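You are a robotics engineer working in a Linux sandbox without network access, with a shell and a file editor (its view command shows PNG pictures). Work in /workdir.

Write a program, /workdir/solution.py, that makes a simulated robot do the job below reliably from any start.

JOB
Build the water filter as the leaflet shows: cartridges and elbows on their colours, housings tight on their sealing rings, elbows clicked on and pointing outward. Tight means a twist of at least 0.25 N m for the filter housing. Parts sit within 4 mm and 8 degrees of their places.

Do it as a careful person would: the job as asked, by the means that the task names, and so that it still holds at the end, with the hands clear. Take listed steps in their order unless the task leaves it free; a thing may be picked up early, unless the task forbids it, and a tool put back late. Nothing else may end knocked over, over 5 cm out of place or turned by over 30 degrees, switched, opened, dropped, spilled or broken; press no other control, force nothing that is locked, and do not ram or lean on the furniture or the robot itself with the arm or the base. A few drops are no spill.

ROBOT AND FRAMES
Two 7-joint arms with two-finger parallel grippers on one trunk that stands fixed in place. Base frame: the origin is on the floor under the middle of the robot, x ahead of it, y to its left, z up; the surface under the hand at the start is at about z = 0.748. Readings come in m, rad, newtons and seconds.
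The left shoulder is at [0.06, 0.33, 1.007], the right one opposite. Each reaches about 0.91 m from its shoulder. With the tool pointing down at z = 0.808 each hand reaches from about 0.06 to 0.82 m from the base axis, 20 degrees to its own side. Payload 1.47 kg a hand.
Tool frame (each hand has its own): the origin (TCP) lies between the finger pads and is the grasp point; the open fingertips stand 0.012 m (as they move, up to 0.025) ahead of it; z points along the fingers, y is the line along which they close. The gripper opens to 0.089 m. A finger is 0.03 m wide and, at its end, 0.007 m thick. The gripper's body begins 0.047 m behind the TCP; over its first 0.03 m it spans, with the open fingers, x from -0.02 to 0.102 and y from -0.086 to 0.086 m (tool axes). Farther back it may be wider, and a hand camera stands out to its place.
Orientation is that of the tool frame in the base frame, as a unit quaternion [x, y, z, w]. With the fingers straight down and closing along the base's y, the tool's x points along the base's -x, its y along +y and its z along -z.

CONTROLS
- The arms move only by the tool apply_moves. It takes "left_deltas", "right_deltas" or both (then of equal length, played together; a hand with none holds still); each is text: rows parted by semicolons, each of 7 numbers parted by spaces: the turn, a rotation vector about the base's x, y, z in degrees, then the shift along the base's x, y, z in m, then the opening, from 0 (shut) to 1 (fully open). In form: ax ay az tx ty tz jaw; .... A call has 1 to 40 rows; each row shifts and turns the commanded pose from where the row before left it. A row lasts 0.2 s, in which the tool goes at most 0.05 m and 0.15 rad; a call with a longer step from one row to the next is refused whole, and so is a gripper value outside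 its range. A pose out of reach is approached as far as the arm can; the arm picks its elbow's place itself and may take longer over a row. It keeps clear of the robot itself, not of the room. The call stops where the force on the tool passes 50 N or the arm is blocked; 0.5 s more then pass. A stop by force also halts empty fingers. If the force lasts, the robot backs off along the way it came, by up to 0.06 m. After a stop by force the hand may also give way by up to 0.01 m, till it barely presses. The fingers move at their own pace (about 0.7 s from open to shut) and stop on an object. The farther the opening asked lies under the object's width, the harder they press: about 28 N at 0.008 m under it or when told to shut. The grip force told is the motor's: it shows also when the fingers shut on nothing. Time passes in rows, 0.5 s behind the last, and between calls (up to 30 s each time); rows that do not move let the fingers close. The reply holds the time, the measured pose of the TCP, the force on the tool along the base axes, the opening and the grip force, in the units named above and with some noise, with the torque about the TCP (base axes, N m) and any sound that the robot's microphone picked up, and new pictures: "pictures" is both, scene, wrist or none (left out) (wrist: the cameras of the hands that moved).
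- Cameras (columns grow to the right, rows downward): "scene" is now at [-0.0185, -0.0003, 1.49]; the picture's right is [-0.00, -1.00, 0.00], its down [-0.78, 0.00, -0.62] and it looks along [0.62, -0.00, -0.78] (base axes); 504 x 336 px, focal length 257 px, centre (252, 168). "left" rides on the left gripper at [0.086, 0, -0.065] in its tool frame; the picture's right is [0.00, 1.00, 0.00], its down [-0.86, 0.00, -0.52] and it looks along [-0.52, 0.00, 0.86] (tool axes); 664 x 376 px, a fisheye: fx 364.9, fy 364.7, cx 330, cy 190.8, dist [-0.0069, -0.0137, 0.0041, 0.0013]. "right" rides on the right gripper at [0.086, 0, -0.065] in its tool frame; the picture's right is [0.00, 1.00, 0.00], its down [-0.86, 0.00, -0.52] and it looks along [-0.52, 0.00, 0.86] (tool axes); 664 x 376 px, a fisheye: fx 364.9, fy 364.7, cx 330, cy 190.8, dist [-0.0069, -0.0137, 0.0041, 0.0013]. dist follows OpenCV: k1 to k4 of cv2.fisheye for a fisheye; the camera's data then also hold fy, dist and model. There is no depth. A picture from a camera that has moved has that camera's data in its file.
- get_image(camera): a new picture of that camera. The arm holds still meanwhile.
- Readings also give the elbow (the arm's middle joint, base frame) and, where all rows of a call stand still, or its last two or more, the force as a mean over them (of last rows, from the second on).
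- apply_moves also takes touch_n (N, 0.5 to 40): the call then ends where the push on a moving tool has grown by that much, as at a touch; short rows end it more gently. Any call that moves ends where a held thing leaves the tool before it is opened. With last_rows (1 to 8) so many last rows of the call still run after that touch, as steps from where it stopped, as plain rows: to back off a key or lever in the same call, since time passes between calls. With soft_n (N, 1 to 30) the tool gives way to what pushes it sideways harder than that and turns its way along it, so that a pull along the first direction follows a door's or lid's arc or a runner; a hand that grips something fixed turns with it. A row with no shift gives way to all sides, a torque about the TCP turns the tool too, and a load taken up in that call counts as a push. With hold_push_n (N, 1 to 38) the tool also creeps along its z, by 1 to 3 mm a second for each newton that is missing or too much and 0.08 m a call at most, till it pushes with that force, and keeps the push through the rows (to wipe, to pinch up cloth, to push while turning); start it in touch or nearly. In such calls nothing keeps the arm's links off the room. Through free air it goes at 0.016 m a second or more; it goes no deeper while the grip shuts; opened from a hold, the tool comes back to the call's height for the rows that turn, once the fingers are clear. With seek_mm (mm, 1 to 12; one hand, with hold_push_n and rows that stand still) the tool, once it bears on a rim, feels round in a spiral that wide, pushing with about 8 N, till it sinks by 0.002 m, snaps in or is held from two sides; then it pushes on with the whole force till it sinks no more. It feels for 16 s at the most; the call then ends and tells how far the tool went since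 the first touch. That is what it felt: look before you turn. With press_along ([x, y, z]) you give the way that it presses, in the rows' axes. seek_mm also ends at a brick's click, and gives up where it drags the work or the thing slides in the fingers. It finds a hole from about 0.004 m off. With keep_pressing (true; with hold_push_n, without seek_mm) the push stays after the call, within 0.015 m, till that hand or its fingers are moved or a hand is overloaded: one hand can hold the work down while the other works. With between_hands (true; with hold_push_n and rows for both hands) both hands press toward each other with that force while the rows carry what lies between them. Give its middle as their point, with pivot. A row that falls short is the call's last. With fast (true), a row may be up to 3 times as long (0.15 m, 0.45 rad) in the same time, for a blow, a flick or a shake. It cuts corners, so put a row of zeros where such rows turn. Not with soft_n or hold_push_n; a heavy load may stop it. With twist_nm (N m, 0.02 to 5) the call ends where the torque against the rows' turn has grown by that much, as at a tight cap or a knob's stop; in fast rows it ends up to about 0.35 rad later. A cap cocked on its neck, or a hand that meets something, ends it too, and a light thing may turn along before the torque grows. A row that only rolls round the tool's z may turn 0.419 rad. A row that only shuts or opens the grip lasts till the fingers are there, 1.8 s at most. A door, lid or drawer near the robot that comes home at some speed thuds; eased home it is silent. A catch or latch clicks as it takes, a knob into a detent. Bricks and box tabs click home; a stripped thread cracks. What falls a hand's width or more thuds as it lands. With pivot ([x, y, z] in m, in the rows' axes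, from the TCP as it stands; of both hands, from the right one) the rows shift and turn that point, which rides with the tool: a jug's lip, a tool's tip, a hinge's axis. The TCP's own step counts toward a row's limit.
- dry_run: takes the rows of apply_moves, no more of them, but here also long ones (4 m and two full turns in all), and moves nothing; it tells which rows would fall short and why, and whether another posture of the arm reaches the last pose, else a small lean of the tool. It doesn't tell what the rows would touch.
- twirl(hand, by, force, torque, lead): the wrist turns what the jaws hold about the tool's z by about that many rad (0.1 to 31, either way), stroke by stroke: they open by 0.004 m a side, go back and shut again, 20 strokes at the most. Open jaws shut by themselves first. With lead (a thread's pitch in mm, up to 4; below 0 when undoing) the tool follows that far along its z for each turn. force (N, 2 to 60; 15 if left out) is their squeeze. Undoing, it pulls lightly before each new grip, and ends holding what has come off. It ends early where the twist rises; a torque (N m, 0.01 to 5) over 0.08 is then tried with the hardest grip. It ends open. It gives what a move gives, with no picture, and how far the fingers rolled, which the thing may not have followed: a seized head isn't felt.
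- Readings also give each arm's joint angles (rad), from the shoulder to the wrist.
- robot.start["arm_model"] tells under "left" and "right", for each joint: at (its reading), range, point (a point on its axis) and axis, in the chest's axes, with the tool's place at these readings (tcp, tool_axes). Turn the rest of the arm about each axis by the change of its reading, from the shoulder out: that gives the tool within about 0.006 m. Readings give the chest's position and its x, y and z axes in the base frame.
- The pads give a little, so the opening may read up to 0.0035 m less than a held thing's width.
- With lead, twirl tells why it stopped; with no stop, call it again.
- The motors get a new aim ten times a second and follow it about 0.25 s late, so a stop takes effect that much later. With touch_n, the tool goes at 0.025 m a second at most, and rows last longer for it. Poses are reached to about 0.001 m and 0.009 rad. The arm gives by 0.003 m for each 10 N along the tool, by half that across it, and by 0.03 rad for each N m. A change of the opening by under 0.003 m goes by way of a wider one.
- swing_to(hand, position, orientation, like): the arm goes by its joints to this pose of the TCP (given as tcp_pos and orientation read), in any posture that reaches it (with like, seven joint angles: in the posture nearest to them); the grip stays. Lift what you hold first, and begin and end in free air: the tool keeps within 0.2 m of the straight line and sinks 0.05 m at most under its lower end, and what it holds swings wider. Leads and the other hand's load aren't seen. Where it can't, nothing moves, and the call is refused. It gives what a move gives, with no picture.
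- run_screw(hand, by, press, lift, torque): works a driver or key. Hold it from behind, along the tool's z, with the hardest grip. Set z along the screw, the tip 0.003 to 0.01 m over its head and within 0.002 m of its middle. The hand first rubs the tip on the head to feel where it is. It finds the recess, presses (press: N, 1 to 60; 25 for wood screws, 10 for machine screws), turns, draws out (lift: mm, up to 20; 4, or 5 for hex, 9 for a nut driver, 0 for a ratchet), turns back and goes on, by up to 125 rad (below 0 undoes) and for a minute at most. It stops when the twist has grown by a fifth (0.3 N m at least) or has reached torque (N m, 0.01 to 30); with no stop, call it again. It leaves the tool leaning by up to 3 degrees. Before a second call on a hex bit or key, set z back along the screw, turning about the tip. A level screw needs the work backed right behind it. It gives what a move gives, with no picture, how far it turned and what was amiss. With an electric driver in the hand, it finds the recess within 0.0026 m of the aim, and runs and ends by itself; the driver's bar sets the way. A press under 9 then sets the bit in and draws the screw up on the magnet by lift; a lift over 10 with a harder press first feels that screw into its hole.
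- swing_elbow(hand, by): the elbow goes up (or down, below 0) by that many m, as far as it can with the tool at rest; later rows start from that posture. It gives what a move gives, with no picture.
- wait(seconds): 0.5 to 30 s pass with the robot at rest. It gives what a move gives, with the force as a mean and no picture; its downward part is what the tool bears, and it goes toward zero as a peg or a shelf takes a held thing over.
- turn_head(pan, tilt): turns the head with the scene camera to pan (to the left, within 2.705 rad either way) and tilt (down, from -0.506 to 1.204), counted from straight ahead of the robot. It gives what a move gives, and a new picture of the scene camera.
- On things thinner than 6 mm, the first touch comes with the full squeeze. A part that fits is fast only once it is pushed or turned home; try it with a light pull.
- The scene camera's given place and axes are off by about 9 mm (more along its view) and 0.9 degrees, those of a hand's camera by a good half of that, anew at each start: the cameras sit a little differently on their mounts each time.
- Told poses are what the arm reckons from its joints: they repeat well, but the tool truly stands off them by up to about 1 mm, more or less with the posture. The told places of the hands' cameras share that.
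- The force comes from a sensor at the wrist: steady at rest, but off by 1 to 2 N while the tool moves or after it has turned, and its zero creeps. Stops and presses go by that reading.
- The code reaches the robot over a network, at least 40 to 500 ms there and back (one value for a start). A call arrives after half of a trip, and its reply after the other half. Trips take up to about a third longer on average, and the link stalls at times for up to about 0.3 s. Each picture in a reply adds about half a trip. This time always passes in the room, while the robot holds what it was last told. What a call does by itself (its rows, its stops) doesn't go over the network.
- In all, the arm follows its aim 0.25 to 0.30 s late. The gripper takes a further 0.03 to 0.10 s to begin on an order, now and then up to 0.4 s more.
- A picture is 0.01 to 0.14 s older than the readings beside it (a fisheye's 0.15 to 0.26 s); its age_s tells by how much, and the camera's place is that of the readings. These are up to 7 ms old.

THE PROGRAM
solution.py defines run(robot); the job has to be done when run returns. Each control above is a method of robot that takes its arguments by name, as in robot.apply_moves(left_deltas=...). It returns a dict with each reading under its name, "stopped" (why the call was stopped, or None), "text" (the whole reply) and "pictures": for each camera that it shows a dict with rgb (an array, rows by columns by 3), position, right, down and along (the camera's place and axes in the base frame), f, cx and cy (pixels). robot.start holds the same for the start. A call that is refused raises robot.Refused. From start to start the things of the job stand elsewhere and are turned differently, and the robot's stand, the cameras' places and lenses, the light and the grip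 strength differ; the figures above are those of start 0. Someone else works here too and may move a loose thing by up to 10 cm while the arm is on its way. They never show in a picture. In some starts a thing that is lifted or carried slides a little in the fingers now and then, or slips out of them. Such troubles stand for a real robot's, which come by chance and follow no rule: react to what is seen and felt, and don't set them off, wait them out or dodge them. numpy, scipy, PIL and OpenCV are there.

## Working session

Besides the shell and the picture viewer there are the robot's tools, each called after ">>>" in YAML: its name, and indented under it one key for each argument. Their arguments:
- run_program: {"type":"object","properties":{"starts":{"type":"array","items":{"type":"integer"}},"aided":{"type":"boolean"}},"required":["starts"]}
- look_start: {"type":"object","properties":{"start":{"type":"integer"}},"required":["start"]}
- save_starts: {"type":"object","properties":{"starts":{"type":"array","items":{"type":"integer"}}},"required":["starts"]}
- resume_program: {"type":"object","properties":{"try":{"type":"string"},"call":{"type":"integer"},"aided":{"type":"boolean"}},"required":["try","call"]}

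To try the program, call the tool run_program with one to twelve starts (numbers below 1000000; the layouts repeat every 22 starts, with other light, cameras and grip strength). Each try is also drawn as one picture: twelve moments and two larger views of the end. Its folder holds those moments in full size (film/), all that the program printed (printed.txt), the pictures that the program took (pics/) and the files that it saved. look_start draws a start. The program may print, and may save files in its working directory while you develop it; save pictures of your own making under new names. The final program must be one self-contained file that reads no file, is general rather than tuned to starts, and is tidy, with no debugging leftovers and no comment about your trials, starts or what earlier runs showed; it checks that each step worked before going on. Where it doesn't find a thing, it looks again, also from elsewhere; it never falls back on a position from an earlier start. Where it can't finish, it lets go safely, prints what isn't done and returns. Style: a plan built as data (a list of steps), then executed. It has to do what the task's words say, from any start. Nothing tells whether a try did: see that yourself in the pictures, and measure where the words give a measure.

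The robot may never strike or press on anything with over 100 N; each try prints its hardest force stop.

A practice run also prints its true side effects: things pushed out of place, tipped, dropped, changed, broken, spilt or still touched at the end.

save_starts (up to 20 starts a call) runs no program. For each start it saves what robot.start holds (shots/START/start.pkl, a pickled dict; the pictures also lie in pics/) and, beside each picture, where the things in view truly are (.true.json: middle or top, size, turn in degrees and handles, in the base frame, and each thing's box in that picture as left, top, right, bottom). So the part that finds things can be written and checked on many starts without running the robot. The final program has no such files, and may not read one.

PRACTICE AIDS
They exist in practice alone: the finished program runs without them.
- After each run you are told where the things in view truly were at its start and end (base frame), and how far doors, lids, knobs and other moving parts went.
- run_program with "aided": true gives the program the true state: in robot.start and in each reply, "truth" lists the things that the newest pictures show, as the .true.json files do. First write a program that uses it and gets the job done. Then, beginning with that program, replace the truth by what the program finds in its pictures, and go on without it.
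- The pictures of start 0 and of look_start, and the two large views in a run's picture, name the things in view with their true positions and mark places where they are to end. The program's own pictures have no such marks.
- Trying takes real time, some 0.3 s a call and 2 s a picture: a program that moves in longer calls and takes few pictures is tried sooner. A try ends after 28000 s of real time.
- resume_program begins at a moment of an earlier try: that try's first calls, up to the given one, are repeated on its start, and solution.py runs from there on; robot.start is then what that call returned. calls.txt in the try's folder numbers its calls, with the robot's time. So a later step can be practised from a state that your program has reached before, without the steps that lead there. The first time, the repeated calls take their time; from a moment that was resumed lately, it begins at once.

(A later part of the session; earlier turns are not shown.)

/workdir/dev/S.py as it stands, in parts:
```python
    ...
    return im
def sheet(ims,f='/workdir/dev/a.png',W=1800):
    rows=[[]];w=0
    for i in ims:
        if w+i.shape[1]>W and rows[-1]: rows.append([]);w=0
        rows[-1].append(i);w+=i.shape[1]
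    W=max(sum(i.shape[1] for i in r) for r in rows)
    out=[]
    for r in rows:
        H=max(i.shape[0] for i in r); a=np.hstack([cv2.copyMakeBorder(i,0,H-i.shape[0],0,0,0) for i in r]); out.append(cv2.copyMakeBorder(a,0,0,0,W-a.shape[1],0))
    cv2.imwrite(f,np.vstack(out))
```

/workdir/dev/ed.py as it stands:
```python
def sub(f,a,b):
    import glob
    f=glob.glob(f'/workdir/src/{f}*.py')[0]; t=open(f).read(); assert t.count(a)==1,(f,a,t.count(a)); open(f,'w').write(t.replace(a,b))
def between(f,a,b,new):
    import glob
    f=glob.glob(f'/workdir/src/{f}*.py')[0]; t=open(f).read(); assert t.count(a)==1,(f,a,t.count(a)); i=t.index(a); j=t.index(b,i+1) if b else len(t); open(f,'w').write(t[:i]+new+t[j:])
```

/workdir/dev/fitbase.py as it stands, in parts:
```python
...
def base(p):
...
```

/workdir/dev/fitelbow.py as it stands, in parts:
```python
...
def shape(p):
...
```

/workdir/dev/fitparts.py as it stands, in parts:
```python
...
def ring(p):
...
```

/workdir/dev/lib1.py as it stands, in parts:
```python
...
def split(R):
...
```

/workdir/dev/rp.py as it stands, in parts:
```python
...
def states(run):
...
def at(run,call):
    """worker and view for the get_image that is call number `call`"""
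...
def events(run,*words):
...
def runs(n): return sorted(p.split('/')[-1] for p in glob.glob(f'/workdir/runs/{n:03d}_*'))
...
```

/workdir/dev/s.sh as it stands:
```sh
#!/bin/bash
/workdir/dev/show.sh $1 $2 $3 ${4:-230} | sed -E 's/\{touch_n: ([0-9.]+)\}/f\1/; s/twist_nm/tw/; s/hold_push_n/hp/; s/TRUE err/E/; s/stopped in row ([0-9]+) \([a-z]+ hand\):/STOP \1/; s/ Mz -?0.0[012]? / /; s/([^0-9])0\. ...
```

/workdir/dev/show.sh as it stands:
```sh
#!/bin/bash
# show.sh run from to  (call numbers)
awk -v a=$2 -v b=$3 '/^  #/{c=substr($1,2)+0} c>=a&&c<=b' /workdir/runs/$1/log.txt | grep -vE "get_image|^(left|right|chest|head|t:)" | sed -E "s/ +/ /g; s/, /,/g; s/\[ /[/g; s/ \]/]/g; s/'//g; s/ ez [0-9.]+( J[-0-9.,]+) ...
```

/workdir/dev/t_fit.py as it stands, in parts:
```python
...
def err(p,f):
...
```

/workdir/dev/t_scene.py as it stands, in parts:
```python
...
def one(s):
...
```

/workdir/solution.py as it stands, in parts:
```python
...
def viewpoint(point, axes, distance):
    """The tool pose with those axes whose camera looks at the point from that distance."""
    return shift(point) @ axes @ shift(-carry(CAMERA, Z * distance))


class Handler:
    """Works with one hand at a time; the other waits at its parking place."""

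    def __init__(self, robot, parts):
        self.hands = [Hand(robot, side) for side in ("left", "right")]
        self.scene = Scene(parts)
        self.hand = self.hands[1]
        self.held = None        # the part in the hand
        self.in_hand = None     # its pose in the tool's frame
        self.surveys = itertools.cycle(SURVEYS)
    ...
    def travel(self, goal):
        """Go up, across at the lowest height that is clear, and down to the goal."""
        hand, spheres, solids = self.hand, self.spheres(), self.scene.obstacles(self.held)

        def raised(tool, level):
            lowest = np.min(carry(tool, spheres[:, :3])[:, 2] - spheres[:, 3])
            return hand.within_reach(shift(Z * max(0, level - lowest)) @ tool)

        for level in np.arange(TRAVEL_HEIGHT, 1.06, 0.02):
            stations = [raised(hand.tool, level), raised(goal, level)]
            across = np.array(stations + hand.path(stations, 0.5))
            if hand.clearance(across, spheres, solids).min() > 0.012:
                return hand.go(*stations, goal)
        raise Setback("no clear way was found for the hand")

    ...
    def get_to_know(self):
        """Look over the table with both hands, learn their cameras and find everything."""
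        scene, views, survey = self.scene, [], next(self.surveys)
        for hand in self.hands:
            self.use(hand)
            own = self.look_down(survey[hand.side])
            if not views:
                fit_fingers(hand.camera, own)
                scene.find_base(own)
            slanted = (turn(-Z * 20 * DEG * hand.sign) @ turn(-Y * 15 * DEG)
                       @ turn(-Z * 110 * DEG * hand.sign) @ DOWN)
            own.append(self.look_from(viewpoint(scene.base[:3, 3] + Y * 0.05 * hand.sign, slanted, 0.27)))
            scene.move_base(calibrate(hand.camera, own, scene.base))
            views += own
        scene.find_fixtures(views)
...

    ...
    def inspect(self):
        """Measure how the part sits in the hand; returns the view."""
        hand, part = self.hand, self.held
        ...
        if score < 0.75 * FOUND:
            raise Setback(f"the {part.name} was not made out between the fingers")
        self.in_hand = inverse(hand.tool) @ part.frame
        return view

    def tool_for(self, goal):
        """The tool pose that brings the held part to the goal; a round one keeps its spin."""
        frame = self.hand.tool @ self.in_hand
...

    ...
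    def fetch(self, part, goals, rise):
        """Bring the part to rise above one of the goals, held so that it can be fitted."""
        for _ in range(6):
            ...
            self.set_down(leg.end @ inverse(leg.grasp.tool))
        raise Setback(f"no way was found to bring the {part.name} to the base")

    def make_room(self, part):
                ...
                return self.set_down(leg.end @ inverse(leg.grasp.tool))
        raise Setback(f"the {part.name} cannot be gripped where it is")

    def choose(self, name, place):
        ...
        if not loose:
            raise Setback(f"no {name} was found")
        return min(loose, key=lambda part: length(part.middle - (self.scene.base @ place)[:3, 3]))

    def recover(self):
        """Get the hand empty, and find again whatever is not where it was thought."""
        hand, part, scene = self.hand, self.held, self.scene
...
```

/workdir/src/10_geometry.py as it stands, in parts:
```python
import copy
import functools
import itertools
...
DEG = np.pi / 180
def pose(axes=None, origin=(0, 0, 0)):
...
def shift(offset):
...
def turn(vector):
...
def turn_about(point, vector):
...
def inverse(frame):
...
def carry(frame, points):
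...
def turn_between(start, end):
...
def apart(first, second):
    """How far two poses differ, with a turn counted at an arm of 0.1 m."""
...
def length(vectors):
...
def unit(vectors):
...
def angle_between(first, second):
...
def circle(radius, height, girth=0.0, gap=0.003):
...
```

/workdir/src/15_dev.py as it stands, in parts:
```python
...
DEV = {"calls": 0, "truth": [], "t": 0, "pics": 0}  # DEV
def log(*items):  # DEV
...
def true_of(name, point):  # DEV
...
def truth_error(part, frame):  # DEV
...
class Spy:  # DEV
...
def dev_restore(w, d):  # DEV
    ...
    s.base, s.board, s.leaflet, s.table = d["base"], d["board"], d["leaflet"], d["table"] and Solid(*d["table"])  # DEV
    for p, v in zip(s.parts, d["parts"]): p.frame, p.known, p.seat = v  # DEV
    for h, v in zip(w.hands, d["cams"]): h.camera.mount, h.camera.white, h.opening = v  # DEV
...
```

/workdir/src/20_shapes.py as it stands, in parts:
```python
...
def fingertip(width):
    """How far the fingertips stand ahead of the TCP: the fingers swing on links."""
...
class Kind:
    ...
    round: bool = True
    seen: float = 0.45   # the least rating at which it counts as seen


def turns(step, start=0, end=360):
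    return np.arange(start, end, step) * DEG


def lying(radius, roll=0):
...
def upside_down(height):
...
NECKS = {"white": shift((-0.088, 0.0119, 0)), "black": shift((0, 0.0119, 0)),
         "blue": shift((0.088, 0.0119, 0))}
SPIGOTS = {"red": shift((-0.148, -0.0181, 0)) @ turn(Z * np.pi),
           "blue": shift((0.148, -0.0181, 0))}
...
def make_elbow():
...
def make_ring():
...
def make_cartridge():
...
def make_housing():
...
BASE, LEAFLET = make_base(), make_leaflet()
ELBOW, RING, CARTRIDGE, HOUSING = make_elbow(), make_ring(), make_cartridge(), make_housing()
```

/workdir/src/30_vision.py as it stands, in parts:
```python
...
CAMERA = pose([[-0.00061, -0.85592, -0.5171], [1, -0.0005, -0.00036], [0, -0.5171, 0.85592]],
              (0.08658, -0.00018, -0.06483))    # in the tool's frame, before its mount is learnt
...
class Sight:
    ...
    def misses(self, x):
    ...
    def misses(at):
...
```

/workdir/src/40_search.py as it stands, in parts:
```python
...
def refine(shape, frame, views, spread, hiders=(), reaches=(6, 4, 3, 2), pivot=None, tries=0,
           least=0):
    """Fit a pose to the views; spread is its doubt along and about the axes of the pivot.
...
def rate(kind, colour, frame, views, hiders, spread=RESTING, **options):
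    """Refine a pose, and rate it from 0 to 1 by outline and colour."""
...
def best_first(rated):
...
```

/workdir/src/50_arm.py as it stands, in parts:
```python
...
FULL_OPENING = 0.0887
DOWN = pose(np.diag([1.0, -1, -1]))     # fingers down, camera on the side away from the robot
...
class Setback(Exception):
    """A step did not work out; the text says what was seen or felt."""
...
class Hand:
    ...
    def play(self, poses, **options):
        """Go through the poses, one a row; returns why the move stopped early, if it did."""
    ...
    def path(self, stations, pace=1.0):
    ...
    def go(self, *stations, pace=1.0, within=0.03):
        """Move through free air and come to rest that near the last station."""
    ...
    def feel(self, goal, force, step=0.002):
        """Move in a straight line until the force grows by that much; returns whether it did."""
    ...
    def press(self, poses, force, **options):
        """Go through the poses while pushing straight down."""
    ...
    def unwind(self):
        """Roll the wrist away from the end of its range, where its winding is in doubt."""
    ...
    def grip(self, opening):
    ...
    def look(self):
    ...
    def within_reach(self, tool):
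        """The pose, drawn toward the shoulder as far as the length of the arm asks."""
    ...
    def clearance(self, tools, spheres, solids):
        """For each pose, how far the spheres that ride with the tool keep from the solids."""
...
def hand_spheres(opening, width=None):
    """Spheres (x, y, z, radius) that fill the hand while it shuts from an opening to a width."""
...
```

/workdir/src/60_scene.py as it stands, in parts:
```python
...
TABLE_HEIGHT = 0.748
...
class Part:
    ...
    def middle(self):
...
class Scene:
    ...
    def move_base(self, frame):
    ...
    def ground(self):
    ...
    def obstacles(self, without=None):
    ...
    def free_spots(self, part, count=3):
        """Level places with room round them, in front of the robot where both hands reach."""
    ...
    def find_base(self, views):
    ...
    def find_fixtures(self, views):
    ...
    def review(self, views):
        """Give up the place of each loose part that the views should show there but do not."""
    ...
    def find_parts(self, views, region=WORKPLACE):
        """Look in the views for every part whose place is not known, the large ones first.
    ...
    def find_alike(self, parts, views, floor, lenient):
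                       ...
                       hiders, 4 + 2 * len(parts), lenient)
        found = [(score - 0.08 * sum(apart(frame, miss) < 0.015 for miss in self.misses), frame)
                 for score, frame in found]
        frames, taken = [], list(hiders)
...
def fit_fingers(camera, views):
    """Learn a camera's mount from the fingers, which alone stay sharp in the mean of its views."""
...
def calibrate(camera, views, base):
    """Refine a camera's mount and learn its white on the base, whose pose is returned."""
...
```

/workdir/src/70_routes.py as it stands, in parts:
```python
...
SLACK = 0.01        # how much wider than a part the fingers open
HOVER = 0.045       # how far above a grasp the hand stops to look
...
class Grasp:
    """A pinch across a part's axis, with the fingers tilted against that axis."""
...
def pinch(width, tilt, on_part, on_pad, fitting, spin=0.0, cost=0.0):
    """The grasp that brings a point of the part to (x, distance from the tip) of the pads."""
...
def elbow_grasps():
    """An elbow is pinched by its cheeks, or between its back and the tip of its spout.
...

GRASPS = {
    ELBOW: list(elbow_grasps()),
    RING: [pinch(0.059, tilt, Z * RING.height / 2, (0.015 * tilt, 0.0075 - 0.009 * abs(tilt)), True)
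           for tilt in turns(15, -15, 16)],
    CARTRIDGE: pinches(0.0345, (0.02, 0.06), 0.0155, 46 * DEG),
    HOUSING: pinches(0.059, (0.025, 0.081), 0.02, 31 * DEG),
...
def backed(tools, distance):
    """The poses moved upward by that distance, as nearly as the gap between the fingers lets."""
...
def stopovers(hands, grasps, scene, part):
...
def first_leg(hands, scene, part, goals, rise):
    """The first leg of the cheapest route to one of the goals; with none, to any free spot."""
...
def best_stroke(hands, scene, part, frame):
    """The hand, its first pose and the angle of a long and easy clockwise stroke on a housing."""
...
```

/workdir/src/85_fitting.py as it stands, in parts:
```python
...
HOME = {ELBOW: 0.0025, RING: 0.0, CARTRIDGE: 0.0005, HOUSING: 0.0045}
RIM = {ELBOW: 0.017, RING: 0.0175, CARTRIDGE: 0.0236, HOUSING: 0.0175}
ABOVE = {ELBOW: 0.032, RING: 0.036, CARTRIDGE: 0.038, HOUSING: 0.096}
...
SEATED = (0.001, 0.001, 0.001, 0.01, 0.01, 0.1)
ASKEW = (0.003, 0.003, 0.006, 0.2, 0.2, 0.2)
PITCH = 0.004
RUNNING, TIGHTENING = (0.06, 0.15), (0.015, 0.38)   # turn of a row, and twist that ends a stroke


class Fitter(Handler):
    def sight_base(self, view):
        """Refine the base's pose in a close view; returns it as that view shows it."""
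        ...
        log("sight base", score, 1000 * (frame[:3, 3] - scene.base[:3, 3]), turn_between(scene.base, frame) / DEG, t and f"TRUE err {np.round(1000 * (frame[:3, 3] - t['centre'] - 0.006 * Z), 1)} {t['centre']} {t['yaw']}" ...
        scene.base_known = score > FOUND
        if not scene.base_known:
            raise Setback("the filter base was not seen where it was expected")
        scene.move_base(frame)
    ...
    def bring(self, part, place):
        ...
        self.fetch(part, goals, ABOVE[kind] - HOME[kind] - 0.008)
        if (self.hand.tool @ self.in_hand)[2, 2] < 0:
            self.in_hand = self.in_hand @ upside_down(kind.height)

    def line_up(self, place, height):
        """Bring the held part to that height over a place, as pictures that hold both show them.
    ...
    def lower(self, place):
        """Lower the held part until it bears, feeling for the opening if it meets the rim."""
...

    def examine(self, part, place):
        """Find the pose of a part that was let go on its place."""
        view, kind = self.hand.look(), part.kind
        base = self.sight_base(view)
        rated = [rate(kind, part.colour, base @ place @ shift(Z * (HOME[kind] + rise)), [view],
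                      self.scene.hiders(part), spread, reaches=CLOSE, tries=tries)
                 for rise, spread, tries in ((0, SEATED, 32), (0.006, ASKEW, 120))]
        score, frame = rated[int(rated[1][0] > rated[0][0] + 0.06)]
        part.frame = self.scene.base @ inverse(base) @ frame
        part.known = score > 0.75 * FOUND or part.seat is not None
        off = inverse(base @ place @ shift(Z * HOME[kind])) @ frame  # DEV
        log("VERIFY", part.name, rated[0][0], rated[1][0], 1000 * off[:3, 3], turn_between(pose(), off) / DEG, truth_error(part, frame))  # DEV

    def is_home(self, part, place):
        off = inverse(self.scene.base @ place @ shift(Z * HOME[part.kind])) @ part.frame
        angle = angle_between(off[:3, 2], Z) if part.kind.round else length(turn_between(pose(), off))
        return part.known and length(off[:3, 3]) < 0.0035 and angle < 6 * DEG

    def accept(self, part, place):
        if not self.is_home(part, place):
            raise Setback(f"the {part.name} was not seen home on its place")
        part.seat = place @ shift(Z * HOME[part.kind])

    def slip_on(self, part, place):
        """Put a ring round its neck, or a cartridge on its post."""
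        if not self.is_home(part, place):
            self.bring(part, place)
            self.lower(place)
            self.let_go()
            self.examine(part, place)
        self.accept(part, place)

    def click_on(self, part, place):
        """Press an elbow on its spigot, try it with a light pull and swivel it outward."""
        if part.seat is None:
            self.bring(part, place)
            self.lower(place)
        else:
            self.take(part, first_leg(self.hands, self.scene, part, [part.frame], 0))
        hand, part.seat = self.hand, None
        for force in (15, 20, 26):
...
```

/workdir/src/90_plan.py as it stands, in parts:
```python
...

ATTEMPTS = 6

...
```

```bash
cd /workdir && cp -r src src_bak3 && cat > src/80_handling.py <<'EOF'


# ---------------------------------------------------------------------------
# Looking round, taking parts, carrying them and setting them down
# ---------------------------------------------------------------------------

TRAVEL_HEIGHT = 0.875       # whatever travels stays above the tallest loose part
LOOKING_DOWN = turn(-Y * 31 * DEG) @ DOWN
SURVEYS = [{"left": [(0.48, 0.36), (0.72, 0.36), (0.72, 0.12), (0.48, 0.12)],
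            "right": [(0.48, -0.32), (0.72, -0.32), (0.72, -0.08), (0.48, -0.08)]},
           {"left": [(0.38, 0.48), (0.6, 0.5), (0.8, 0.46), (0.79, 0.22), (0.6, 0.2), (0.38, 0.16)],
            "right": [(0.38, -0.44), (0.6, -0.46), (0.8, -0.42), (0.79, -0.14), (0.6, -0.04),
                      (0.38, -0.14)]}]
CLOSE = (8, 5, 3, 2)        # how far, in pixels, edges are looked for in a close view
CONFIRMED, MADE_OUT = 0.52, 0.4         # the least ratings of a thing in plain view and a held one
RING_PINCHES = (0.058, 0.063, 0.0575)   # light, and twice: a hard or one-sided pinch tips a ring
# Doubts about a pose: along three axes, then about them.
SURVEYED = (0.003, 0.003, 0.001, 0.015, 0.015, 0.15)
IN_HAND = {ELBOW: (0.002, 0.0007, 0.002, 0.02, 0.06, 0.1),
           RING: (0.002, 0.0007, 0.003, 0.15, 0.15, 0.001),
           CARTRIDGE: (0.002, 0.001, 0.002, 0.01, 0.04, 0.001),
           HOUSING: (0.002, 0.001, 0.002, 0.01, 0.04, 0.001)}


def viewpoint(point, axes, distance):
    """The tool pose with those axes whose camera looks at the point from that distance."""
    return shift(point) @ axes @ shift(-carry(CAMERA, Z * distance))


class Handler:
    """Works with one hand at a time; the other waits at its parking place."""

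    def __init__(self, robot, parts):
        self.hands = [Hand(robot, side) for side in ("left", "right")]
        self.scene = Scene(parts)
        self.hand = self.hands[1]
        self.held = None                        # the part in the hand
        self.in_hand = self.as_gripped = None   # its pose in the tool's frame, now and at first
        self.surveys = itertools.cycle(SURVEYS)
        self.random = np.random.default_rng(0)

    def use(self, hand):
        if hand is not self.hand:
            self.travel(self.hand.parking)
            self.hand = hand

    def spheres(self):
        spheres = hand_spheres(max(self.hand.opening, self.hand.width))
        if self.held is None:
            return spheres
        kind = self.held.kind
        rims = np.vstack([circle(kind.radius, z, gap=1) for z in np.linspace(0, kind.height, 4)])
        return np.vstack([spheres, np.c_[carry(self.in_hand, rims[:, :3]), np.zeros(len(rims))]])

    def lowest(self, tool):
        spheres = self.spheres()
        return np.min(carry(tool, spheres[:, :3])[:, 2] - spheres[:, 3])

    def cross(self, goal):
        """Go up, across at the lowest height that is clear, and down to the goal."""
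        hand, spheres, solids = self.hand, self.spheres(), self.scene.obstacles(self.held)
        for level in np.arange(TRAVEL_HEIGHT, 1.06, 0.02):
            stations = [hand.within_reach(shift(Z * max(0, level - self.lowest(tool))) @ tool)
                        for tool in (hand.tool, goal)]
            across = np.array(stations + hand.path(stations, 0.5))
            if hand.clearance(across, spheres, solids).min() > 0.012:
                return hand.go(*stations, goal)
        raise Setback("no clear way was found for the hand")

    def unknot(self):
        with contextlib.suppress(FellShort):
            self.cross(self.hand.open_air)
        if self.hand.tool[2, 3] > self.hand.open_air[2, 3] - 0.05:
            self.hand.unknot()

    def travel(self, goal):
        """Cross to the goal; an arm that falls short of it tries again from an easy posture."""
        with contextlib.suppress(FellShort):
            return self.cross(goal)
        self.unknot()
        try:
            return self.cross(goal)
        except FellShort:
            self.hand.shunned.append(goal)
            raise

    def look_from(self, tool):
        if self.held is None:
            self.hand.opening = FULL_OPENING
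        with contextlib.suppress(FellShort):
            self.travel(self.hand.within_reach(tool))
        return self.hand.look()

    def look_down(self, places, height=0.42):
        return [self.look_from(viewpoint((x, y, TABLE_HEIGHT), LOOKING_DOWN, height))
                for x, y in places]

    def varied(self, places):
        return np.array(places) + self.random.uniform(-0.025, 0.025, 2)

    def look_round(self, point):
        return self.look_down(self.varied(point[:2] + [(-0.06, -0.07), (-0.06, 0.07)]), 0.34)

    def get_to_know(self):
        """Look over the table with both hands, learn their cameras and find everything."""
        scene, views, survey = self.scene, [], next(self.surveys)
        for hand in self.hands:
            hand.unwind()
        for hand in self.hands:
            self.use(hand)
            own = self.look_down(survey[hand.side])
            if not views:
                fit_fingers(hand.camera, own)
                scene.find_base(own)
            slanted = (turn(-Z * 20 * DEG * hand.sign) @ turn(-Y * 15 * DEG)
                       @ turn(-Z * 110 * DEG * hand.sign) @ DOWN)
            own.append(self.look_from(viewpoint(scene.base[:3, 3] + Y * 0.05 * hand.sign, slanted, 0.27)))
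            scene.move_base(calibrate(hand.camera, own, scene.base))
            views += own
        scene.find_fixtures(views)
        scene.find_parts(views)
        self.search_table()

    def search_table(self):
        """Look all over the table for the parts whose place is not known."""
        scene, views = self.scene, []
        for survey in reversed(SURVEYS):
            for hand in sorted(self.hands, key=lambda hand: hand is not self.hand):
                if all(part.known for part in scene.parts):
                    return
                self.use(hand)
                views += self.look_down(self.varied(survey[hand.side]))
                scene.review(views)
                scene.find_parts(views)

    def find_lost(self):
        """Look for each part that has left its place: nearby first, then all over the table."""
        scene = self.scene
        for part in scene.parts:
            if part.known or part.frame is None:
                continue
            x, y = part.middle[:2]
            self.use(self.hands[int(y < 0)] if abs(y) > 0.1 else self.hand)
            views = self.look_round(part.middle)
            scene.review(views)
            scene.find_parts(views, ((x - 0.17, x + 0.17), (y - 0.2, y + 0.2)))
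            if not part.known:
                part.frame = None
                self.search_table()

    def fit_closely(self, part, frame, view, spread, tries=32):
        """The rating and pose of a part near a frame in a close view."""
        hiders, options = self.scene.hiders(part), {"reaches": CLOSE, "tries": tries}
        if part.kind is RING:
            return rate(RING, part.colour, frame, [view], hiders, spread, **options)
        return refine(part.kind.shape, frame, [view], spread, hiders, **options)

    def confirm(self, part, view):
        """Refine a part's pose in a close view; returns whether the view shows it there."""
        score, frame = self.fit_closely(part, part.frame, view, SURVEYED)
        log("confirm", part.name, score, 1000 * (frame[:3, 3] - part.frame[:3, 3]), turn_between(part.frame, frame) / DEG, truth_error(part, frame))  # DEV
        if score > CONFIRMED:
            part.frame = frame
        return score > CONFIRMED

    def missed(self, part, tool, how):
        """Note that a part was not as expected for a grasp; returns the setback."""
        part.known = part.seat is not None
        self.scene.misses.append(part.frame)
        self.hand.shunned.append(tool)
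        return Setback(f"the {part.name} {how}")

    def take(self, part, leg):
        self.use(leg.hand)
        hand, grasp = self.hand, leg.grasp
        if hand.knotted:
            self.unknot()
        part.frame, hand.opening = leg.start @ inverse(grasp.tool), grasp.width + SLACK
        self.travel(backed(leg.start, HOVER))
        if not self.confirm(part, hand.look()):
            raise self.missed(part, leg.start, "was not seen where it was expected")
        goal = part.frame @ grasp.tool
        if length((goal - leg.start)[:3, 3]) > 0.007 or apart(goal, leg.start) > 0.018:
            raise Setback(f"the {part.name} stood otherwise than thought")
        self.reach_round(part, shift(Z * 0.005 * (grasp is SKIMMING)) @ goal)
        if grasp is SKIMMING:
            self.skim(shift(-Z * 0.005) @ goal, grasp.width)
        for opening in RING_PINCHES if part.kind is RING else [0]:
            hand.grip(opening)
        if abs(hand.width - grasp.width) > 0.004:
            self.open_and_back_off(grasp.width)
            raise self.missed(part, goal, "did not have its width between the fingers")
        self.held = part
        self.in_hand = self.as_gripped = inverse(hand.tool) @ part.frame

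    def reach_round(self, part, goal):
        self.hand.feel(goal, 5, 0.005)
        if apart(self.hand.tool, goal) > 0.003:
            self.back_off()
            raise self.missed(part, goal, "did not let the fingers get round it")

    def skim(self, deepest, width):
        """Feel for the floor, and rise so that the fingertips just miss it as they shut."""
        hand = self.hand
        hand.opening = width + 0.7 * SLACK
        if hand.feel(deepest, 1.5, 0.001):
            log("floor", hand.tool[2, 3] - fingertip(hand.width))  # DEV
            hand.play([shift(Z * (fingertip(width) - fingertip(hand.width) + SKIM_GAP)) @ hand.aim] * 3)

    def inspect(self):
        """Measure how the part sits in the hand; returns the view."""
        hand, part = self.hand, self.held
        view = hand.look()
        frame, closing = hand.tool @ self.as_gripped, hand.tool[:3, 1]
        front = unit(np.cross(closing, frame[:3, 2]))
        pads = pose(np.c_[front, closing, np.cross(front, closing)], carry(hand.tool, 0.013 * Z))
        for slide, least in ((1, MADE_OUT), (3, CONFIRMED)):
            score, fitted = refine(part.kind.shape, frame, [view], slide * np.array(IN_HAND[part.kind]),
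                                   reaches=CLOSE, pivot=pads, tries=120 * slide)
            change = inverse(hand.tool) @ fitted @ inverse(self.as_gripped)  # DEV
            log("inspect", part.name, score, 1000 * change[:3, 3], turn_between(pose(), change) / DEG, truth_error(part, fitted))  # DEV
            if score > least:
                part.frame, self.in_hand = fitted, inverse(hand.tool) @ fitted
                return view
        raise Setback(f"the {part.name} was not made out between the fingers")

    def tool_for(self, goal):
        """The tool pose that brings the held part to the goal; a round one keeps its spin."""
        frame, kind = self.hand.tool @ self.in_hand, self.held.kind
        if kind is CARTRIDGE and frame[:3, 2] @ goal[:3, 2] < 0:
            goal = goal @ upside_down(kind.height)
        if kind.round:
            tip = unit(np.cross(frame[:3, 2], goal[:3, 2])) * angle_between(frame[:3, 2], goal[:3, 2])
            goal = pose((turn(tip) @ frame)[:3, :3], goal[:3, 3])
        tool, solids = goal @ inverse(self.in_hand), self.scene.obstacles(self.held) + self.scene.ground()
        if self.hand.clearance(tool[None], hand_spheres(self.hand.width), solids)[0] < -0.003:
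            raise Setback(f"the {self.held.name} sits too far askew in the fingers")
        return tool

    def back_off(self):
        self.hand.go(self.hand.within_reach(backed(self.hand.tool, HOVER)), pace=0.5)

    def open_and_back_off(self, width):
        self.hand.grip(width + SLACK)
        self.back_off()

    def let_go(self):
        self.held.frame, self.held = self.hand.tool @ self.in_hand, None
        self.open_and_back_off(self.hand.width)

    def set_down(self, goal, looking=True):
        hand, part, tool = self.hand, self.held, goal @ inverse(self.in_hand)
        self.travel(backed(tool, 0.025))
        if looking:
            self.inspect()
            tool = shift(-Z * 0.008) @ self.tool_for(shift(Z * 0.008) @ goal)
            hand.go(shift(Z * 0.008) @ tool, within=0.006)
        hand.feel(shift(-Z * 0.02) @ tool, 2.5, 0.0015)
        part.known = looking and apart(hand.tool, tool) < 0.006
        self.let_go()
        part.frame = shift(Z * (goal - part.frame)[2, 3]) @ part.frame
        self.find_lost()

    def put_aside(self):
        """Set the held part down on a free spot: so that it rests there, or else as it is held."""
        hand, part = self.hand, self.held
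        grasp = Grasp(inverse(self.in_hand), hand.width, False, 0)
        stops = stopovers([hand], [grasp], self.scene, part)
        if not stops:
            raise Setback(f"no place was found to set the {part.name} down")
        stop = min(stops, key=lambda stop: stop.costs[0, 0])
        tool = stop.tools[0, 0]
        if np.isinf(stop.costs[0, 0]):
            tool = shift(self.scene.free_spots(part)[0] - Z * self.lowest(DOWN)) @ DOWN
        self.set_down(tool @ self.in_hand, looking=False)

    def fetch(self, part, goals, rise):
        """Bring the part to rise above one of the goals, held so that it can be fitted."""
        for _ in range(6):
            if not part.known:
                raise Setback(f"the {part.name} was lost from sight")
            leg = first_leg(self.hands, self.scene, part, goals, rise)
            if leg is None:
                self.make_room(part)
                continue
            self.take(part, leg)
            if leg.last:
                return self.travel(backed(leg.end, rise))
            self.set_down(leg.end @ inverse(leg.grasp.tool))
        raise Setback(f"no way was found to bring the {part.name} to the base")

    def make_room(self, part):
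        """Move the nearest loose neighbour of a part out of the way; with none, look again."""
        loose = [(length(other.middle - part.middle), other) for other in self.scene.parts
                 if other.known and other.seat is None and other is not part]
        for distance, other in reversed(best_first(loose)):
            leg = distance < 0.08 + other.kind.height and first_leg(self.hands, self.scene, other, [], 0)
            if leg:
                self.take(other, leg)
                return self.set_down(leg.end @ inverse(leg.grasp.tool))
        part.known = False
        raise Setback(f"the {part.name} cannot be gripped where it is")

    def choose(self, name, place):
        """The part of that name that sits on a place of the base, or else the nearest loose one."""
        alike = [part for part in self.scene.parts if part.name == name
                 and (part.seat is None or apart(part.seat, place) < 0.02)]
        if not any(part.known for part in alike):
            self.search_table()
        if not any(part.known for part in alike):
            raise Setback(f"no {name} was found")
        return min((part for part in alike if part.known),
                   key=lambda part: length(part.middle[:2] - (self.scene.base @ place)[:2, 3]))

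    def empty_hand(self):
        hand, part = self.hand, self.held
        if part is not None and part.seat is not None:
            self.let_go()
        elif part is not None and (hand.emptied or hand.width < part.kind.radius):
            part.frame, part.known, self.held = hand.tool @ self.in_hand, False, None
            self.back_off()
        elif part is not None:
            self.put_aside()

    def recover(self):
        """Get the hand empty, and find again whatever is not where it was thought."""
        if not self.scene.base_known and (self.held is None or self.held.seat is None):
            self.scene.find_base(self.look_round(self.scene.base[:3, 3]))
        self.empty_hand()
        self.find_lost()

    def withdraw(self):
        self.empty_hand()
        self.travel(self.hand.parking)
EOF
for r in 22:193 27:807 32:189 30:516; do dev/s.sh 016_start${r%:*} $((${r#*:}-2)) $((${r#*:}+6)) | cut -c1-170; echo; done
```

```text
 #191 r n2 p [.7552,-.1764,.8439] F [.2,.2,.2] w .0589 28.1 T[.757,-.178,.809] 0/81
 #192 r n25 p [.6806,.037,.9794] F [.1,-.2,-.2] w .0589 27.4 T[.682,.038,.945] 1/151
inspect housing .587 [-1.6 1.2 .3] [-.293 -1.153 -.169] E [.4 -1.2 -4.8] at [.682,.038,.945] tilt 1/1.2 yaw 151.0
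sight base .375 [.792 -.396 -.910] [-.072 -.017 -.135] E [1.9 -1. -.9] [.67,.04,.79] -90.0
SETBACK the filter base was not seen where it was expected
 #194 r n14 p [.5719,-.0306,.9879] F [.4,-.1,-.4] w .0589 27.7 T[.574,-.031,.954] 1/111
 #196 r n11 p [.5717,.1091,.9883] F [.3,.1,-.5] w .0589 27.8 T[.574,.109,.954] 1/111
base [.637 .637 .636 .636 .636 .636 .619 .474]
 #198 r n30 p [.3514,.026,.8609] F [-1.0,-.1,-.3] Mz -.07 w .0589 27.9 T[.351,.028,.827] 1/-139
 #199 r n32 f2.5 p [.3517,.0258,.8323] F [-.1,.0,.3] w .0589 28.2 TOUCH 22 T[.351,.028,.798] 1/-139

 #805 r n2 p [.5713,-.2543,.8473] F [.1,.2,.2] w .0589 28.2 T[.576,-.258,.81] 0/-133
 #806 r n23 p [.6806,.1034,.9797] F [1.0,-.3,-.8] Mz .08 w .0589 27.8 T[.685,.107,.942] 0/-52
inspect housing .642 [1.5 -.7 -.8] [.659 -.863 .384] E [-2.7 -.1 1.] at [.685,.107,.942] tilt 0/1.2 yaw -52.0
sight base .303 [-.780 -.395 .681] [.040 .001 .164] E [-1.1 .7 .7] [.672,.017,.79] -89.0
SETBACK the filter base was not seen where it was expected
 #808 r n14 p [.5716,-.0528,.9882] F [.6,-.1,-.5] w .0589 27.2 T[.578,-.053,.95] 1/-93
 #810 r n11 p [.5722,.087,.9878] F [.6,-.1,-.5] w .0589 27.5 T[.578,.087,.95] 1/-93
base [.767 .767 .767 .767 .767 .767 .767 .767 .767 .767 .254 .254 .158 .151]
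 #812 r n30 p [.3538,-.0048,.8586] F [1.6,.3,-1.4] Mz .17 w .0589 28.1 T[.352,.001,.821] 1/17
 #813 r n32 f2.5 p [.3541,-.0042,.8356] F [.0,.2,.1] w .0589 27.5 TOUCH 17 T[.352,.002,.798] 1/17

 #187 r n2 p [.7197,-.129,.8477] F [.1,.1,.1] w .0589 22 T[.724,-.133,.81] 0/-90
 #188 r n26 p [.6784,.0884,.9794] F [.3,-.7,-.5] Mz .06 w .0589 22.2 T[.683,.092,.941] 1/-10
inspect housing .601 [.813 -.508 .299] [-.02 .070 -.011] E [-1.9 .1 .4] at [.683,.092,.941] tilt 1/.2 yaw -10.0
sight base .364 [-.431 -.793 .058] [.187 -.056 -.096] E [-1.5 .4 .1] [.67,.09,.79] -90.0
SETBACK the filter base was not seen where it was expected
 #190 r n14 p [.5697,.02,.9877] F [.4,-.1,-1.1] w .0589 22.1 T[.576,.02,.95] 1/-50
 #192 r n11 p [.5692,.1603,.9879] F [.0,-.5,-.8] Mz .04 w .0589 22 T[.576,.16,.95] 1/-50
base [.621 .621 .621 .621 .615 .613 .613 .613]
 #194 r n29 p [.3418,-.0881,.8601] F [-.2,-.3,1.3] w .0589 21.9 T[.341,-.082,.822] 0/50
 #195 r n32 f2.5 p [.3425,-.0881,.836] F [-.1,-.5,.1] w .0589 21.9 TOUCH 18 T[.341,-.082,.798] 0/50

 #514 r n2 p [.4197,-.2598,.8354] F [-.5,-.1,.4] w .0589 27 T[.421,-.258,.798] 0/-88
 #515 r n24 p [.6931,.1256,.9791] F [.1,-.1,-.7] w .0589 27.4 T[.694,.127,.941] 0/-88
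inspect housing .522 [.032 -.081 .088] [.017 .252 .010] E [.7 1.7 .2] at [.694,.127,.941] tilt 0/.3 yaw -88.0
sight base .257 [-.421 .418 -.256] [-.015 -.013 .246] E [1.1 1.3 -.3] [.681,.04,.79] -90.0
SETBACK the filter base was not seen where it was expected
 #517 r n20 p [.583,-.0298,.9878] F [1.3,-.2,.0] w .0589 27.8 T[.586,-.03,.95] 1/-148
 #519 r n11 p [.5827,.1103,.9869] F [1.4,-.5,-.5] Mz .05 w .0589 27.3 T[.585,.11,.949] 1/-148
base [.696 .696 .696 .696 .696 .696 .696 .696]
 #521 r n22 p [.4188,-.2634,.8604] F [.1,-.2,-.4] Mz .03 w .0589 27.7 T[.42,-.262,.822] 1/-88
 #522 r n32 f2.5 p [.4186,-.2632,.8362] F [.1,.0,.2] w .0589 26.5 TOUCH 18 T[.42,-.262,.798] 1/-88
```

```bash
cd /workdir && cat > /tmp/e1.py <<'EOF'
import sys; sys.path.insert(0,'/workdir/dev')
from ed import *
sub('10','import copy\n','import contextlib\nimport copy\n')
sub('20','''    seen: float = 0.45   # the least rating at which it counts as seen
''','''    seen: float = 0.45   # the least rating at which it counts as seen

    def mismatch(self, first, second):
        """How far the thing's outline in one pose strays from that in another."""
        places = self.shape.edges[:, :3]
        return length(carry(first, places[::5])[:, None] - carry(second, places)).min(1).max()
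''')
sub('20','''ELBOW, RING, CARTRIDGE, HOUSING = make_elbow(), make_ring(), make_cartridge(), make_housing()
''','''ELBOW, RING, CARTRIDGE, HOUSING = make_elbow(), make_ring(), make_cartridge(), make_housing()


def either_way(kind, frame, like):
    """A cartridge is the same from both ends: of its two poses, the one that points like another."""
    reverse = kind is CARTRIDGE and frame[:3, 2] @ like[:3, 2] < 0
    return frame @ upside_down(kind.height) if reverse else frame
''')
sub('60','''        found = [(score - 0.08 * sum(apart(frame, miss) < 0.015 for miss in self.misses), frame)
''','''        found = [(score - 0.08 * sum(kind.mismatch(frame, miss) < 0.006 for miss in self.misses), frame)
''')
sub('70','''GRASPS = {
    ELBOW: list(elbow_grasps()),
    RING: [pinch(0.059, tilt, Z * RING.height / 2, (0.015 * tilt, 0.0075 - 0.009 * abs(tilt)), True)
           for tilt in turns(15, -15, 16)],
''','''SKIM_GAP = 0.0008   # left under the fingertips where they pinch a ring that lies flat
SKIMMING = pinch(0.059, 0, Z * SKIM_GAP, (0, 0), True, cost=3)
GRASPS = {
    ELBOW: list(elbow_grasps()),
    RING: [pinch(0.059, tilt, Z * RING.height / 2, (0.015 * tilt, 0.0075 - 0.009 * abs(tilt)), True)
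           for tilt in turns(15, -15, 16)] + [SKIMMING],
''')
sub('85','scene.base_known = score > FOUND','scene.base_known = score > MADE_OUT')
sub('85','''        if (self.hand.tool @ self.in_hand)[2, 2] < 0:
            self.in_hand = self.in_hand @ upside_down(kind.height)
''','')
between('85','    def examine(',None,'''    def examine(self, part, place):
        """Find the pose of a part that was let go on its place: home, unless another fits better."""
        view, kind = self.hand.look(), part.kind
        base = self.sight_base(view)
        home = base @ seat_of(kind, place)
        guesses = [(shift(Z * rise) @ home, ASKEW, 120) for rise in (0.005, 0.011)]
        guesses += [(part.frame, ASKEW, 60)]
        guesses += [(home @ turn(Z * spin), SEATED, 8) for spin in turns(24, 24) if not kind.round]
        score, frame = self.fit_closely(part, home, view, SEATED)
        rival = best_first(self.fit_closely(part, guess, view, spread, tries)
                           for guess, spread, tries in guesses)[0]
        first = score  # DEV
        if rival[0] > score + 0.07:
            score, frame = rival
        part.frame = self.scene.base @ inverse(base) @ frame
        part.known = score > CONFIRMED or part.seat is not None
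        off = inverse(home) @ frame  # DEV
        log("VERIFY", part.name, first, rival[0], 1000 * off[:3, 3], turn_between(pose(), off) / DEG, truth_error(part, frame))  # DEV

    def is_home(self, part, place):
        home = self.scene.base @ seat_of(part.kind, place)
        off = inverse(home) @ either_way(part.kind, part.frame, home)
        angle = angle_between(off[:3, 2], Z) if part.kind.round else length(turn_between(pose(), off))
        return part.known and length(off[:3, 3]) < 0.0035 and angle < 6 * DEG

    def accept(self, part, place):
        if not self.is_home(part, place):
            raise Setback(f"the {part.name} was not seen home on its place")
        part.seat = seat_of(part.kind, place)

    def slip_on(self, part, place):
        """Put a ring round its neck, or a cartridge on its post."""
        if not self.is_home(part, place):
            self.bring(part, place)
            self.lower(place)
            self.let_go()
            self.examine(part, place)
        self.accept(part, place)

    def leg_in_place(self, part):
        leg = first_leg(self.hands, self.scene, part, [part.frame], 0)
        if leg is None or not leg.last:
            raise Setback(f"the {part.name} cannot be gripped on its place")
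        return leg

    def click_on(self, part, place):
        """Press an elbow on its spigot, try it with a light pull and swivel it outward."""
        if part.seat is None:
            self.bring(part, place)
            self.lower(place)
        else:
            self.take(part, self.leg_in_place(part))
        hand, part.seat = self.hand, None
        for force in (15, 20, 26):
            hand.press([hand.aim] * 10, force)
            if "snap" in hand.heard:
                break
        pressed = hand.tool
        for _ in range(2):      # the first ends as the push is taken off
            hand.feel(shift(Z * 0.006) @ pressed, 2.5, 0.0006)
        log("pulled", hand.tool[2, 3] - pressed[2, 3])  # DEV
        if hand.tool[2, 3] > pressed[2, 3] + 0.004:
            raise Setback(f"the {part.name} came off at a light pull")
        part.seat = seat_of(ELBOW, place)
        hand.play([pressed] * 2)
        for _ in range(3):
            seat = self.sight_base(self.inspect()) @ place
            angle = turn_between(hand.tool @ self.in_hand, seat)[2]
            if abs(angle) < 2.5 * DEG:
                break
            hand.play(hand.path([hand.aim, turn_about(seat[:3, 3], Z * angle) @ hand.aim], 0.3))
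        self.let_go()
        self.examine(part, place)
        self.accept(part, place)

    def look_over(self, part, place):
        """See that an elbow still sits right after the work beside it, and else set it right."""
        leg = self.leg_in_place(part)
        self.use(leg.hand)
        self.hand.opening = leg.grasp.width + SLACK
        self.travel(backed(leg.start, HOVER))
        self.examine(part, place)
        if not self.is_home(part, place):
            self.click_on(part, place)

    def screw_on(self, part, place):
        """Put a housing over its cartridge and screw it down on the ring."""
        if part.seat is None:
            self.bring(part, place)
            bottom = self.line_up(place, ABOVE[HOUSING] - 0.002)
            if self.hand.feel(shift(Z * (RIM[HOUSING] + 0.006)) @ bottom, 4, 0.005):
                raise Setback(f"the {part.name} met something on its way over the cartridge")
            self.lower(place)
            self.let_go()
            part.seat = seat_of(HOUSING, place)
        self.turn_until_tight(part, place)
        self.examine(part, place)
        self.accept(part, place)

    def turn_until_tight(self, part, place):
        """Run a housing down stroke by stroke, then tighten it slowly with a new grip."""
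        before = self.scene.base
        hand, first, sweep = best_stroke(self.hands, self.scene, part, before @ part.seat)
        self.use(hand)
        hand.opening = 2 * HOUSING.radius + SLACK
        self.travel(backed(first, HOVER))
        self.sight_base(hand.look())
        first, axis = self.scene.base @ inverse(before) @ first, (self.scene.base @ place)[:3, 3]
        self.reach_round(part, first)
        turned, stops = 0, 0
        while stops < 2 and turned < 7 * np.pi:
            angle, tight, drift = self.stroke(first, axis, *(TIGHTENING if stops else (sweep, *RUNNING)))
            stops, turned = (stops + 1) * tight, turned + max(angle, 0.3)
            first, axis = shift(drift) @ first, axis + drift
            hand.play([screwed(first, axis, back)
                       for back in np.linspace(angle, 0, int(abs(angle) / 0.11) + 2)])
        log("turned", turned / DEG)  # DEV
        self.back_off()
        if stops < 2:
            raise self.missed(part, first, "turned without getting tight")

    def stroke(self, first, axis, sweep, step, twist):
        """Grip, turn clockwise about an upright axis and open.

        Returns the angle, whether the twist was reached, and how far off the true axis was felt."""
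        hand, loose = self.hand, self.hand.opening
        hand.go(first)
        try:
            hand.grip(0)
            start = hand.tool
            stopped = hand.press([screwed(first, axis, angle) for angle in np.arange(step, sweep, step)],
                                 4, twist_nm=twist)
            end = hand.tool
        finally:
            hand.grip(loose)
        angle = sweep / 2 - turn_between(screwed(start, axis, sweep / 2), end)[2]
        miss = (end - screwed(start, axis, angle))[:3, 3] * (1, 1, 0)
        drift = (miss - np.cross(Z, miss) / np.tan(-angle / 2)) / 2 if angle > 0.65 else 0 * miss
        log("stroke", angle / DEG, 1000 * drift)  # DEV
        return angle, "torque" in (stopped or ""), np.clip(drift, -0.002, 0.002)
''')
sub('85','''RUNNING, TIGHTENING = (0.06, 0.15), (0.015, 0.38)   # turn of a row, and twist that ends a stroke
''','''RUNNING = (0.06, 0.15)              # the turn of a row, and the twist in N m that ends a stroke
TIGHTENING = (0.6, 0.015, 0.38)     # the same, after the angle of the whole stroke


def seat_of(kind, place):
    return place @ shift(Z * HOME[kind])


def screwed(tool, axis, angle):
    """The pose after following a housing's thread clockwise by that angle."""
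    return shift(-Z * PITCH * angle / (2 * np.pi)) @ turn_about(axis, -Z * angle) @ tool
''')
between('90','ATTEMPTS = 6',None,'''ATTEMPTS = 10


@dataclass
class Step:
    skill: object
    part: str           # parts of the same name can stand in for each other
    place: np.ndarray
    where: str

    def __str__(self):
        return f"{self.skill.__name__.replace('_', ' ')} the {self.part} at the {self.where}"

    def carry_out(self, worker):
        DEV["watch"] = self.part.split()[-1]  # DEV
        worker.recover()
        self.skill(worker, worker.choose(self.part, self.place), self.place)


def list_parts():
    return [Part("red elbow", ELBOW, "red"), Part("blue elbow", ELBOW, "blue"),
            Part("white cartridge", CARTRIDGE, "grey", -0.2),
            Part("black cartridge", CARTRIDGE, "grey", -1.7),
            Part("blue cartridge", CARTRIDGE, "blue"),
            *(Part("ring", RING, "dark line") for _ in NECKS),
            *(Part("housing", HOUSING, "pale") for _ in NECKS)]


def make_plan():
    def for_elbows(skill):
        return [Step(skill, f"{colour} elbow", place, f"{colour} spigot")
                for colour, place in SPIGOTS.items()]

    def for_necks(skill, part, colours=NECKS):
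        return [Step(skill, part.format(colour), NECKS[colour], f"{colour} neck") for colour in colours]

    return (for_elbows(Fitter.click_on)
            + for_necks(Fitter.slip_on, "ring")
            + for_necks(Fitter.slip_on, "{} cartridge")
            + for_necks(Fitter.screw_on, "housing", ("black", "white", "blue"))
            + for_elbows(Fitter.look_over))


def attempt(label, action, *arguments):
    """Try an action until it works or the attempts are used up; returns whether it worked."""
    log("=====", label)  # DEV
    for _ in range(ATTEMPTS):
        try:
            action(*arguments)
            return True
        except Setback as setback:
            print(f"{label}: {setback}")
            log("SETBACK", setback)  # DEV
    return False


def run(robot):
    robot = Spy(robot)  # DEV
    worker, plan, undone = Fitter(robot, list_parts()), make_plan(), []
    DEV["worker"] = worker  # DEV
    if "RESUME" in globals(): dev_restore(worker, RESUME); worker.get_to_know = lambda: 0; plan = plan[RESUME["step"]:]  # DEV
    ready = attempt("look over the table", worker.get_to_know)
    for step in plan:
        DEV["step"] = 13 - len(plan) + [s is step for s in plan].index(True)  # DEV
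        possible = ready and all(other.where != step.where for other in undone)
        if not (possible and attempt(step, step.carry_out, worker)):
            undone.append(step)
    attempt("withdraw", worker.withdraw)
    for step in undone:
        print(f"Not done: {step}")
    if not undone:
        print("The water filter is built.")
''')
sub('15','''    for p, v in zip(s.parts, d["parts"])''','''    s.base_known = True  # DEV
    for p, v in zip(s.parts, d["parts"])''')
EOF
python /tmp/e1.py && python dev/build.py && cd dev && cat S.py && python - <<'EOF'
from S import *
# check the drift formula
start=shift((.68,.1,.89))@DOWN; axis=np.array([.685,.102,.8]); true=axis+(.0012,-.0007,0)
for ang in(1,2,3.1):
    end=screwed(start,true,ang); miss=(end-screwed(start,axis,ang))[:3,3]*(1,1,0); print((miss-np.cross(Z,miss)/np.tan(-ang/2))/2,(miss+np.cross(Z,miss)/np.tan(-ang/2))/2)
EOF
```

```text
import glob as _g
OFFLINE=True
for _f in sorted(_g.glob('/workdir/src/[0-9]*.py')): exec(compile(open(_f).read(),_f,'exec'),globals())
def mkview(r,mount=np.eye(4),white=np.full(3,170.)):
    h=r['hand']; st=r['state']
    return View(r['pic'],pose(Rotation.from_quat(st[h+'_orientation']).as_matrix(),st[h+'_tcp_pos']),st[h+'_width'],Camera(mount,white))
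def draw(sight,x,sc=3,crop=True,pad=20,gamma=0.7):
    sight.match(x,2)
    im=(255*(np.clip(sight.view.image,0,255)/255)**gamma).astype(np.uint8)[...,::-1]
    p=sight.pixels
    lo=np.maximum(p.min(0)-pad,0).astype(int) if crop and len(p) else np.zeros(2,int); hi=(p.max(0)+pad).astype(int) if crop and len(p) else np.array([664,376])
    im=cv2.resize(im[lo[1]:hi[1],lo[0]:hi[0]],None,fx=sc,fy=sc,interpolation=cv2.INTER_CUBIC)
    for q,o,w in zip(p,sight.offsets,sight.weights):
        cv2.circle(im,tuple((((q-lo+0.5)*sc-0.5)*16).astype(int)),20,(0,255,0) if abs(o)<1 and w>0.5 else (0,0,255),-1,cv2.LINE_AA,4)
    return im
def sheet(ims,f='/workdir/dev/a.png',W=1800):
    rows=[[]];w=0
    for i in ims:
        if w+i.shape[1]>W and rows[-1]: rows.append([]);w=0
        rows[-1].append(i);w+=i.shape[1]
    W=max(sum(i.shape[1] for i in r) for r in rows)
    out=[]
    for r in rows:
        H=max(i.shape[0] for i in r); a=np.hstack([cv2.copyMakeBorder(i,0,H-i.shape[0],0,0,0) for i in r]); out.append(cv2.copyMakeBorder(a,0,0,0,W-a.shape[1],0))
    cv2.imwrite(f,np.vstack(out))
[-5.93330777e-05  1.38797680e-03  0.00000000e+00] [ 0.0012 -0.0007  0.    ]
[0.00113588 0.00079985 0.        ] [ 0.0012 -0.0007  0.    ]
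[ 0.00122807 -0.0006495   0.        ] [ 0.0012 -0.0007  0.    ]
```

```bash
cd /workdir && python - <<'EOF'
import sys; sys.path.insert(0,'/workdir/dev')
from ed import *
sub('85','np.tan(-angle / 2)','np.tan(angle / 2)')
EOF
cd dev && cat > t_exam.py <<'EOF'
from rp import *
import S,multiprocessing as mp
from t_fit import err
def one(run):
    out=[]
    for _,c,l in events(run,'VERIFY'):
        w,v=at(run,c); d=[d for d in states(run) if d['calls']==c][-1]; st=make_plan()[d['step']]; sc=[]
        S.log=lambda *a: sc.append([x for x in a if isinstance(x,(float,np.floating))])
        p=min([p for p in w.scene.parts if p.name==st.part and p.frame is not None],key=lambda p:length(p.middle-v.tool[:3,3])); t=time.time()
        try: w.examine(p,st.place)
        except Setback as e: out.append((run,c,p.kind.name,sc[-1][0],0,False,np.zeros(3),0,0,0,0)); continue
        out.append((run,c,p.kind.name,*sc[-1][:2],w.is_home(p,st.place),*err(p,p.frame),true_of(p.kind.name,p.middle)['centre'][2],time.time()-t))
    return out
if __name__=='__main__':
    R=sum(mp.Pool(2).map(one,[r for n in sys.argv[1:] for r in runs(int(n))],1),[])
    for k in 'elbow','ring','cartridge','housing':
        X=[r for r in R if r[2]==k]; G=[r for r in X if r[5]]
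        print(k,len(X),'home score min/10/50',np.quantile([r[3] for r in G],(0,.1,.5)).round(2).tolist(),'rival-first max/90',np.quantile([r[4]-r[3] for r in G],(1,.9)).round(2).tolist(),'true z max',max(r[9] for r in G),'t',np.mean([r[10] for r in X]).round(1))
        for r in X:
            if not r[5] or abs(r[8])>4: print('   ',r[0],r[1],'%.2f %.2f'%r[3:5],r[5],r[6].round(1),'%.0f %.0f'%r[7:9],r[9])
EOF
export OMP_NUM_THREADS=1 OPENBLAS_NUM_THREADS=1; time python t_exam.py 16
```

```text
Still running in the background as job /tmp/bash_jobs.1000/ec6db4cfe540 (pid 6219).
```

```bash
cat /tmp/bash_jobs.1000/ec6db4cfe540/std*
```

```text
real	12m19.288s
user	21m47.339s
sys	0m0.481s
elbow 19 home score min/10/50 [0.59, 0.61, 0.67] rival-first max/90 [0.05, 0.03] true z max 0.816 t 16.1
    016_start22 72 0.40 0.65 False [ 0.5 -1.1 -0.3] -1 0 0.816
    016_start26 55 0.39 0.71 False [-0.6 -0.1  0.4] -0 -0 0.816
    016_start30 122 0.24 0.50 False [-22.1  -8.2   8.6] -138 0 0.813
ring 33 home score min/10/50 [0.75, 0.79, 0.83] rival-first max/90 [0.05, 0.03] true z max 0.798 t 9.6
    016_start27 127 0.09 0.67 False [ 0.5 -0.6  2.1] 0 0 0.807
    016_start27 241 0.08 0.64 False [ 0.5 -3.   2.2] 4 0 0.812
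    016_start31 90 0.08 0.79 False [ 0.7 -0.   1.8] 2 0 0.808
    016_start33 128 0.08 0.69 False [-0.3 -0.4  2.2] 1 0 0.807
cartridge 28 home score min/10/50 [0.69, 0.72, 0.76] rival-first max/90 [0.06, 0.03] true z max 0.836 t 11.3
    016_start28 203 0.72 0.80 False [ 1.2  8.3 -5.9] 9 0 0.836
housing 25 home score min/10/50 [0.56, 0.58, 0.63] rival-first max/90 [0.01, 0.0] true z max 0.85 t 18.9
```

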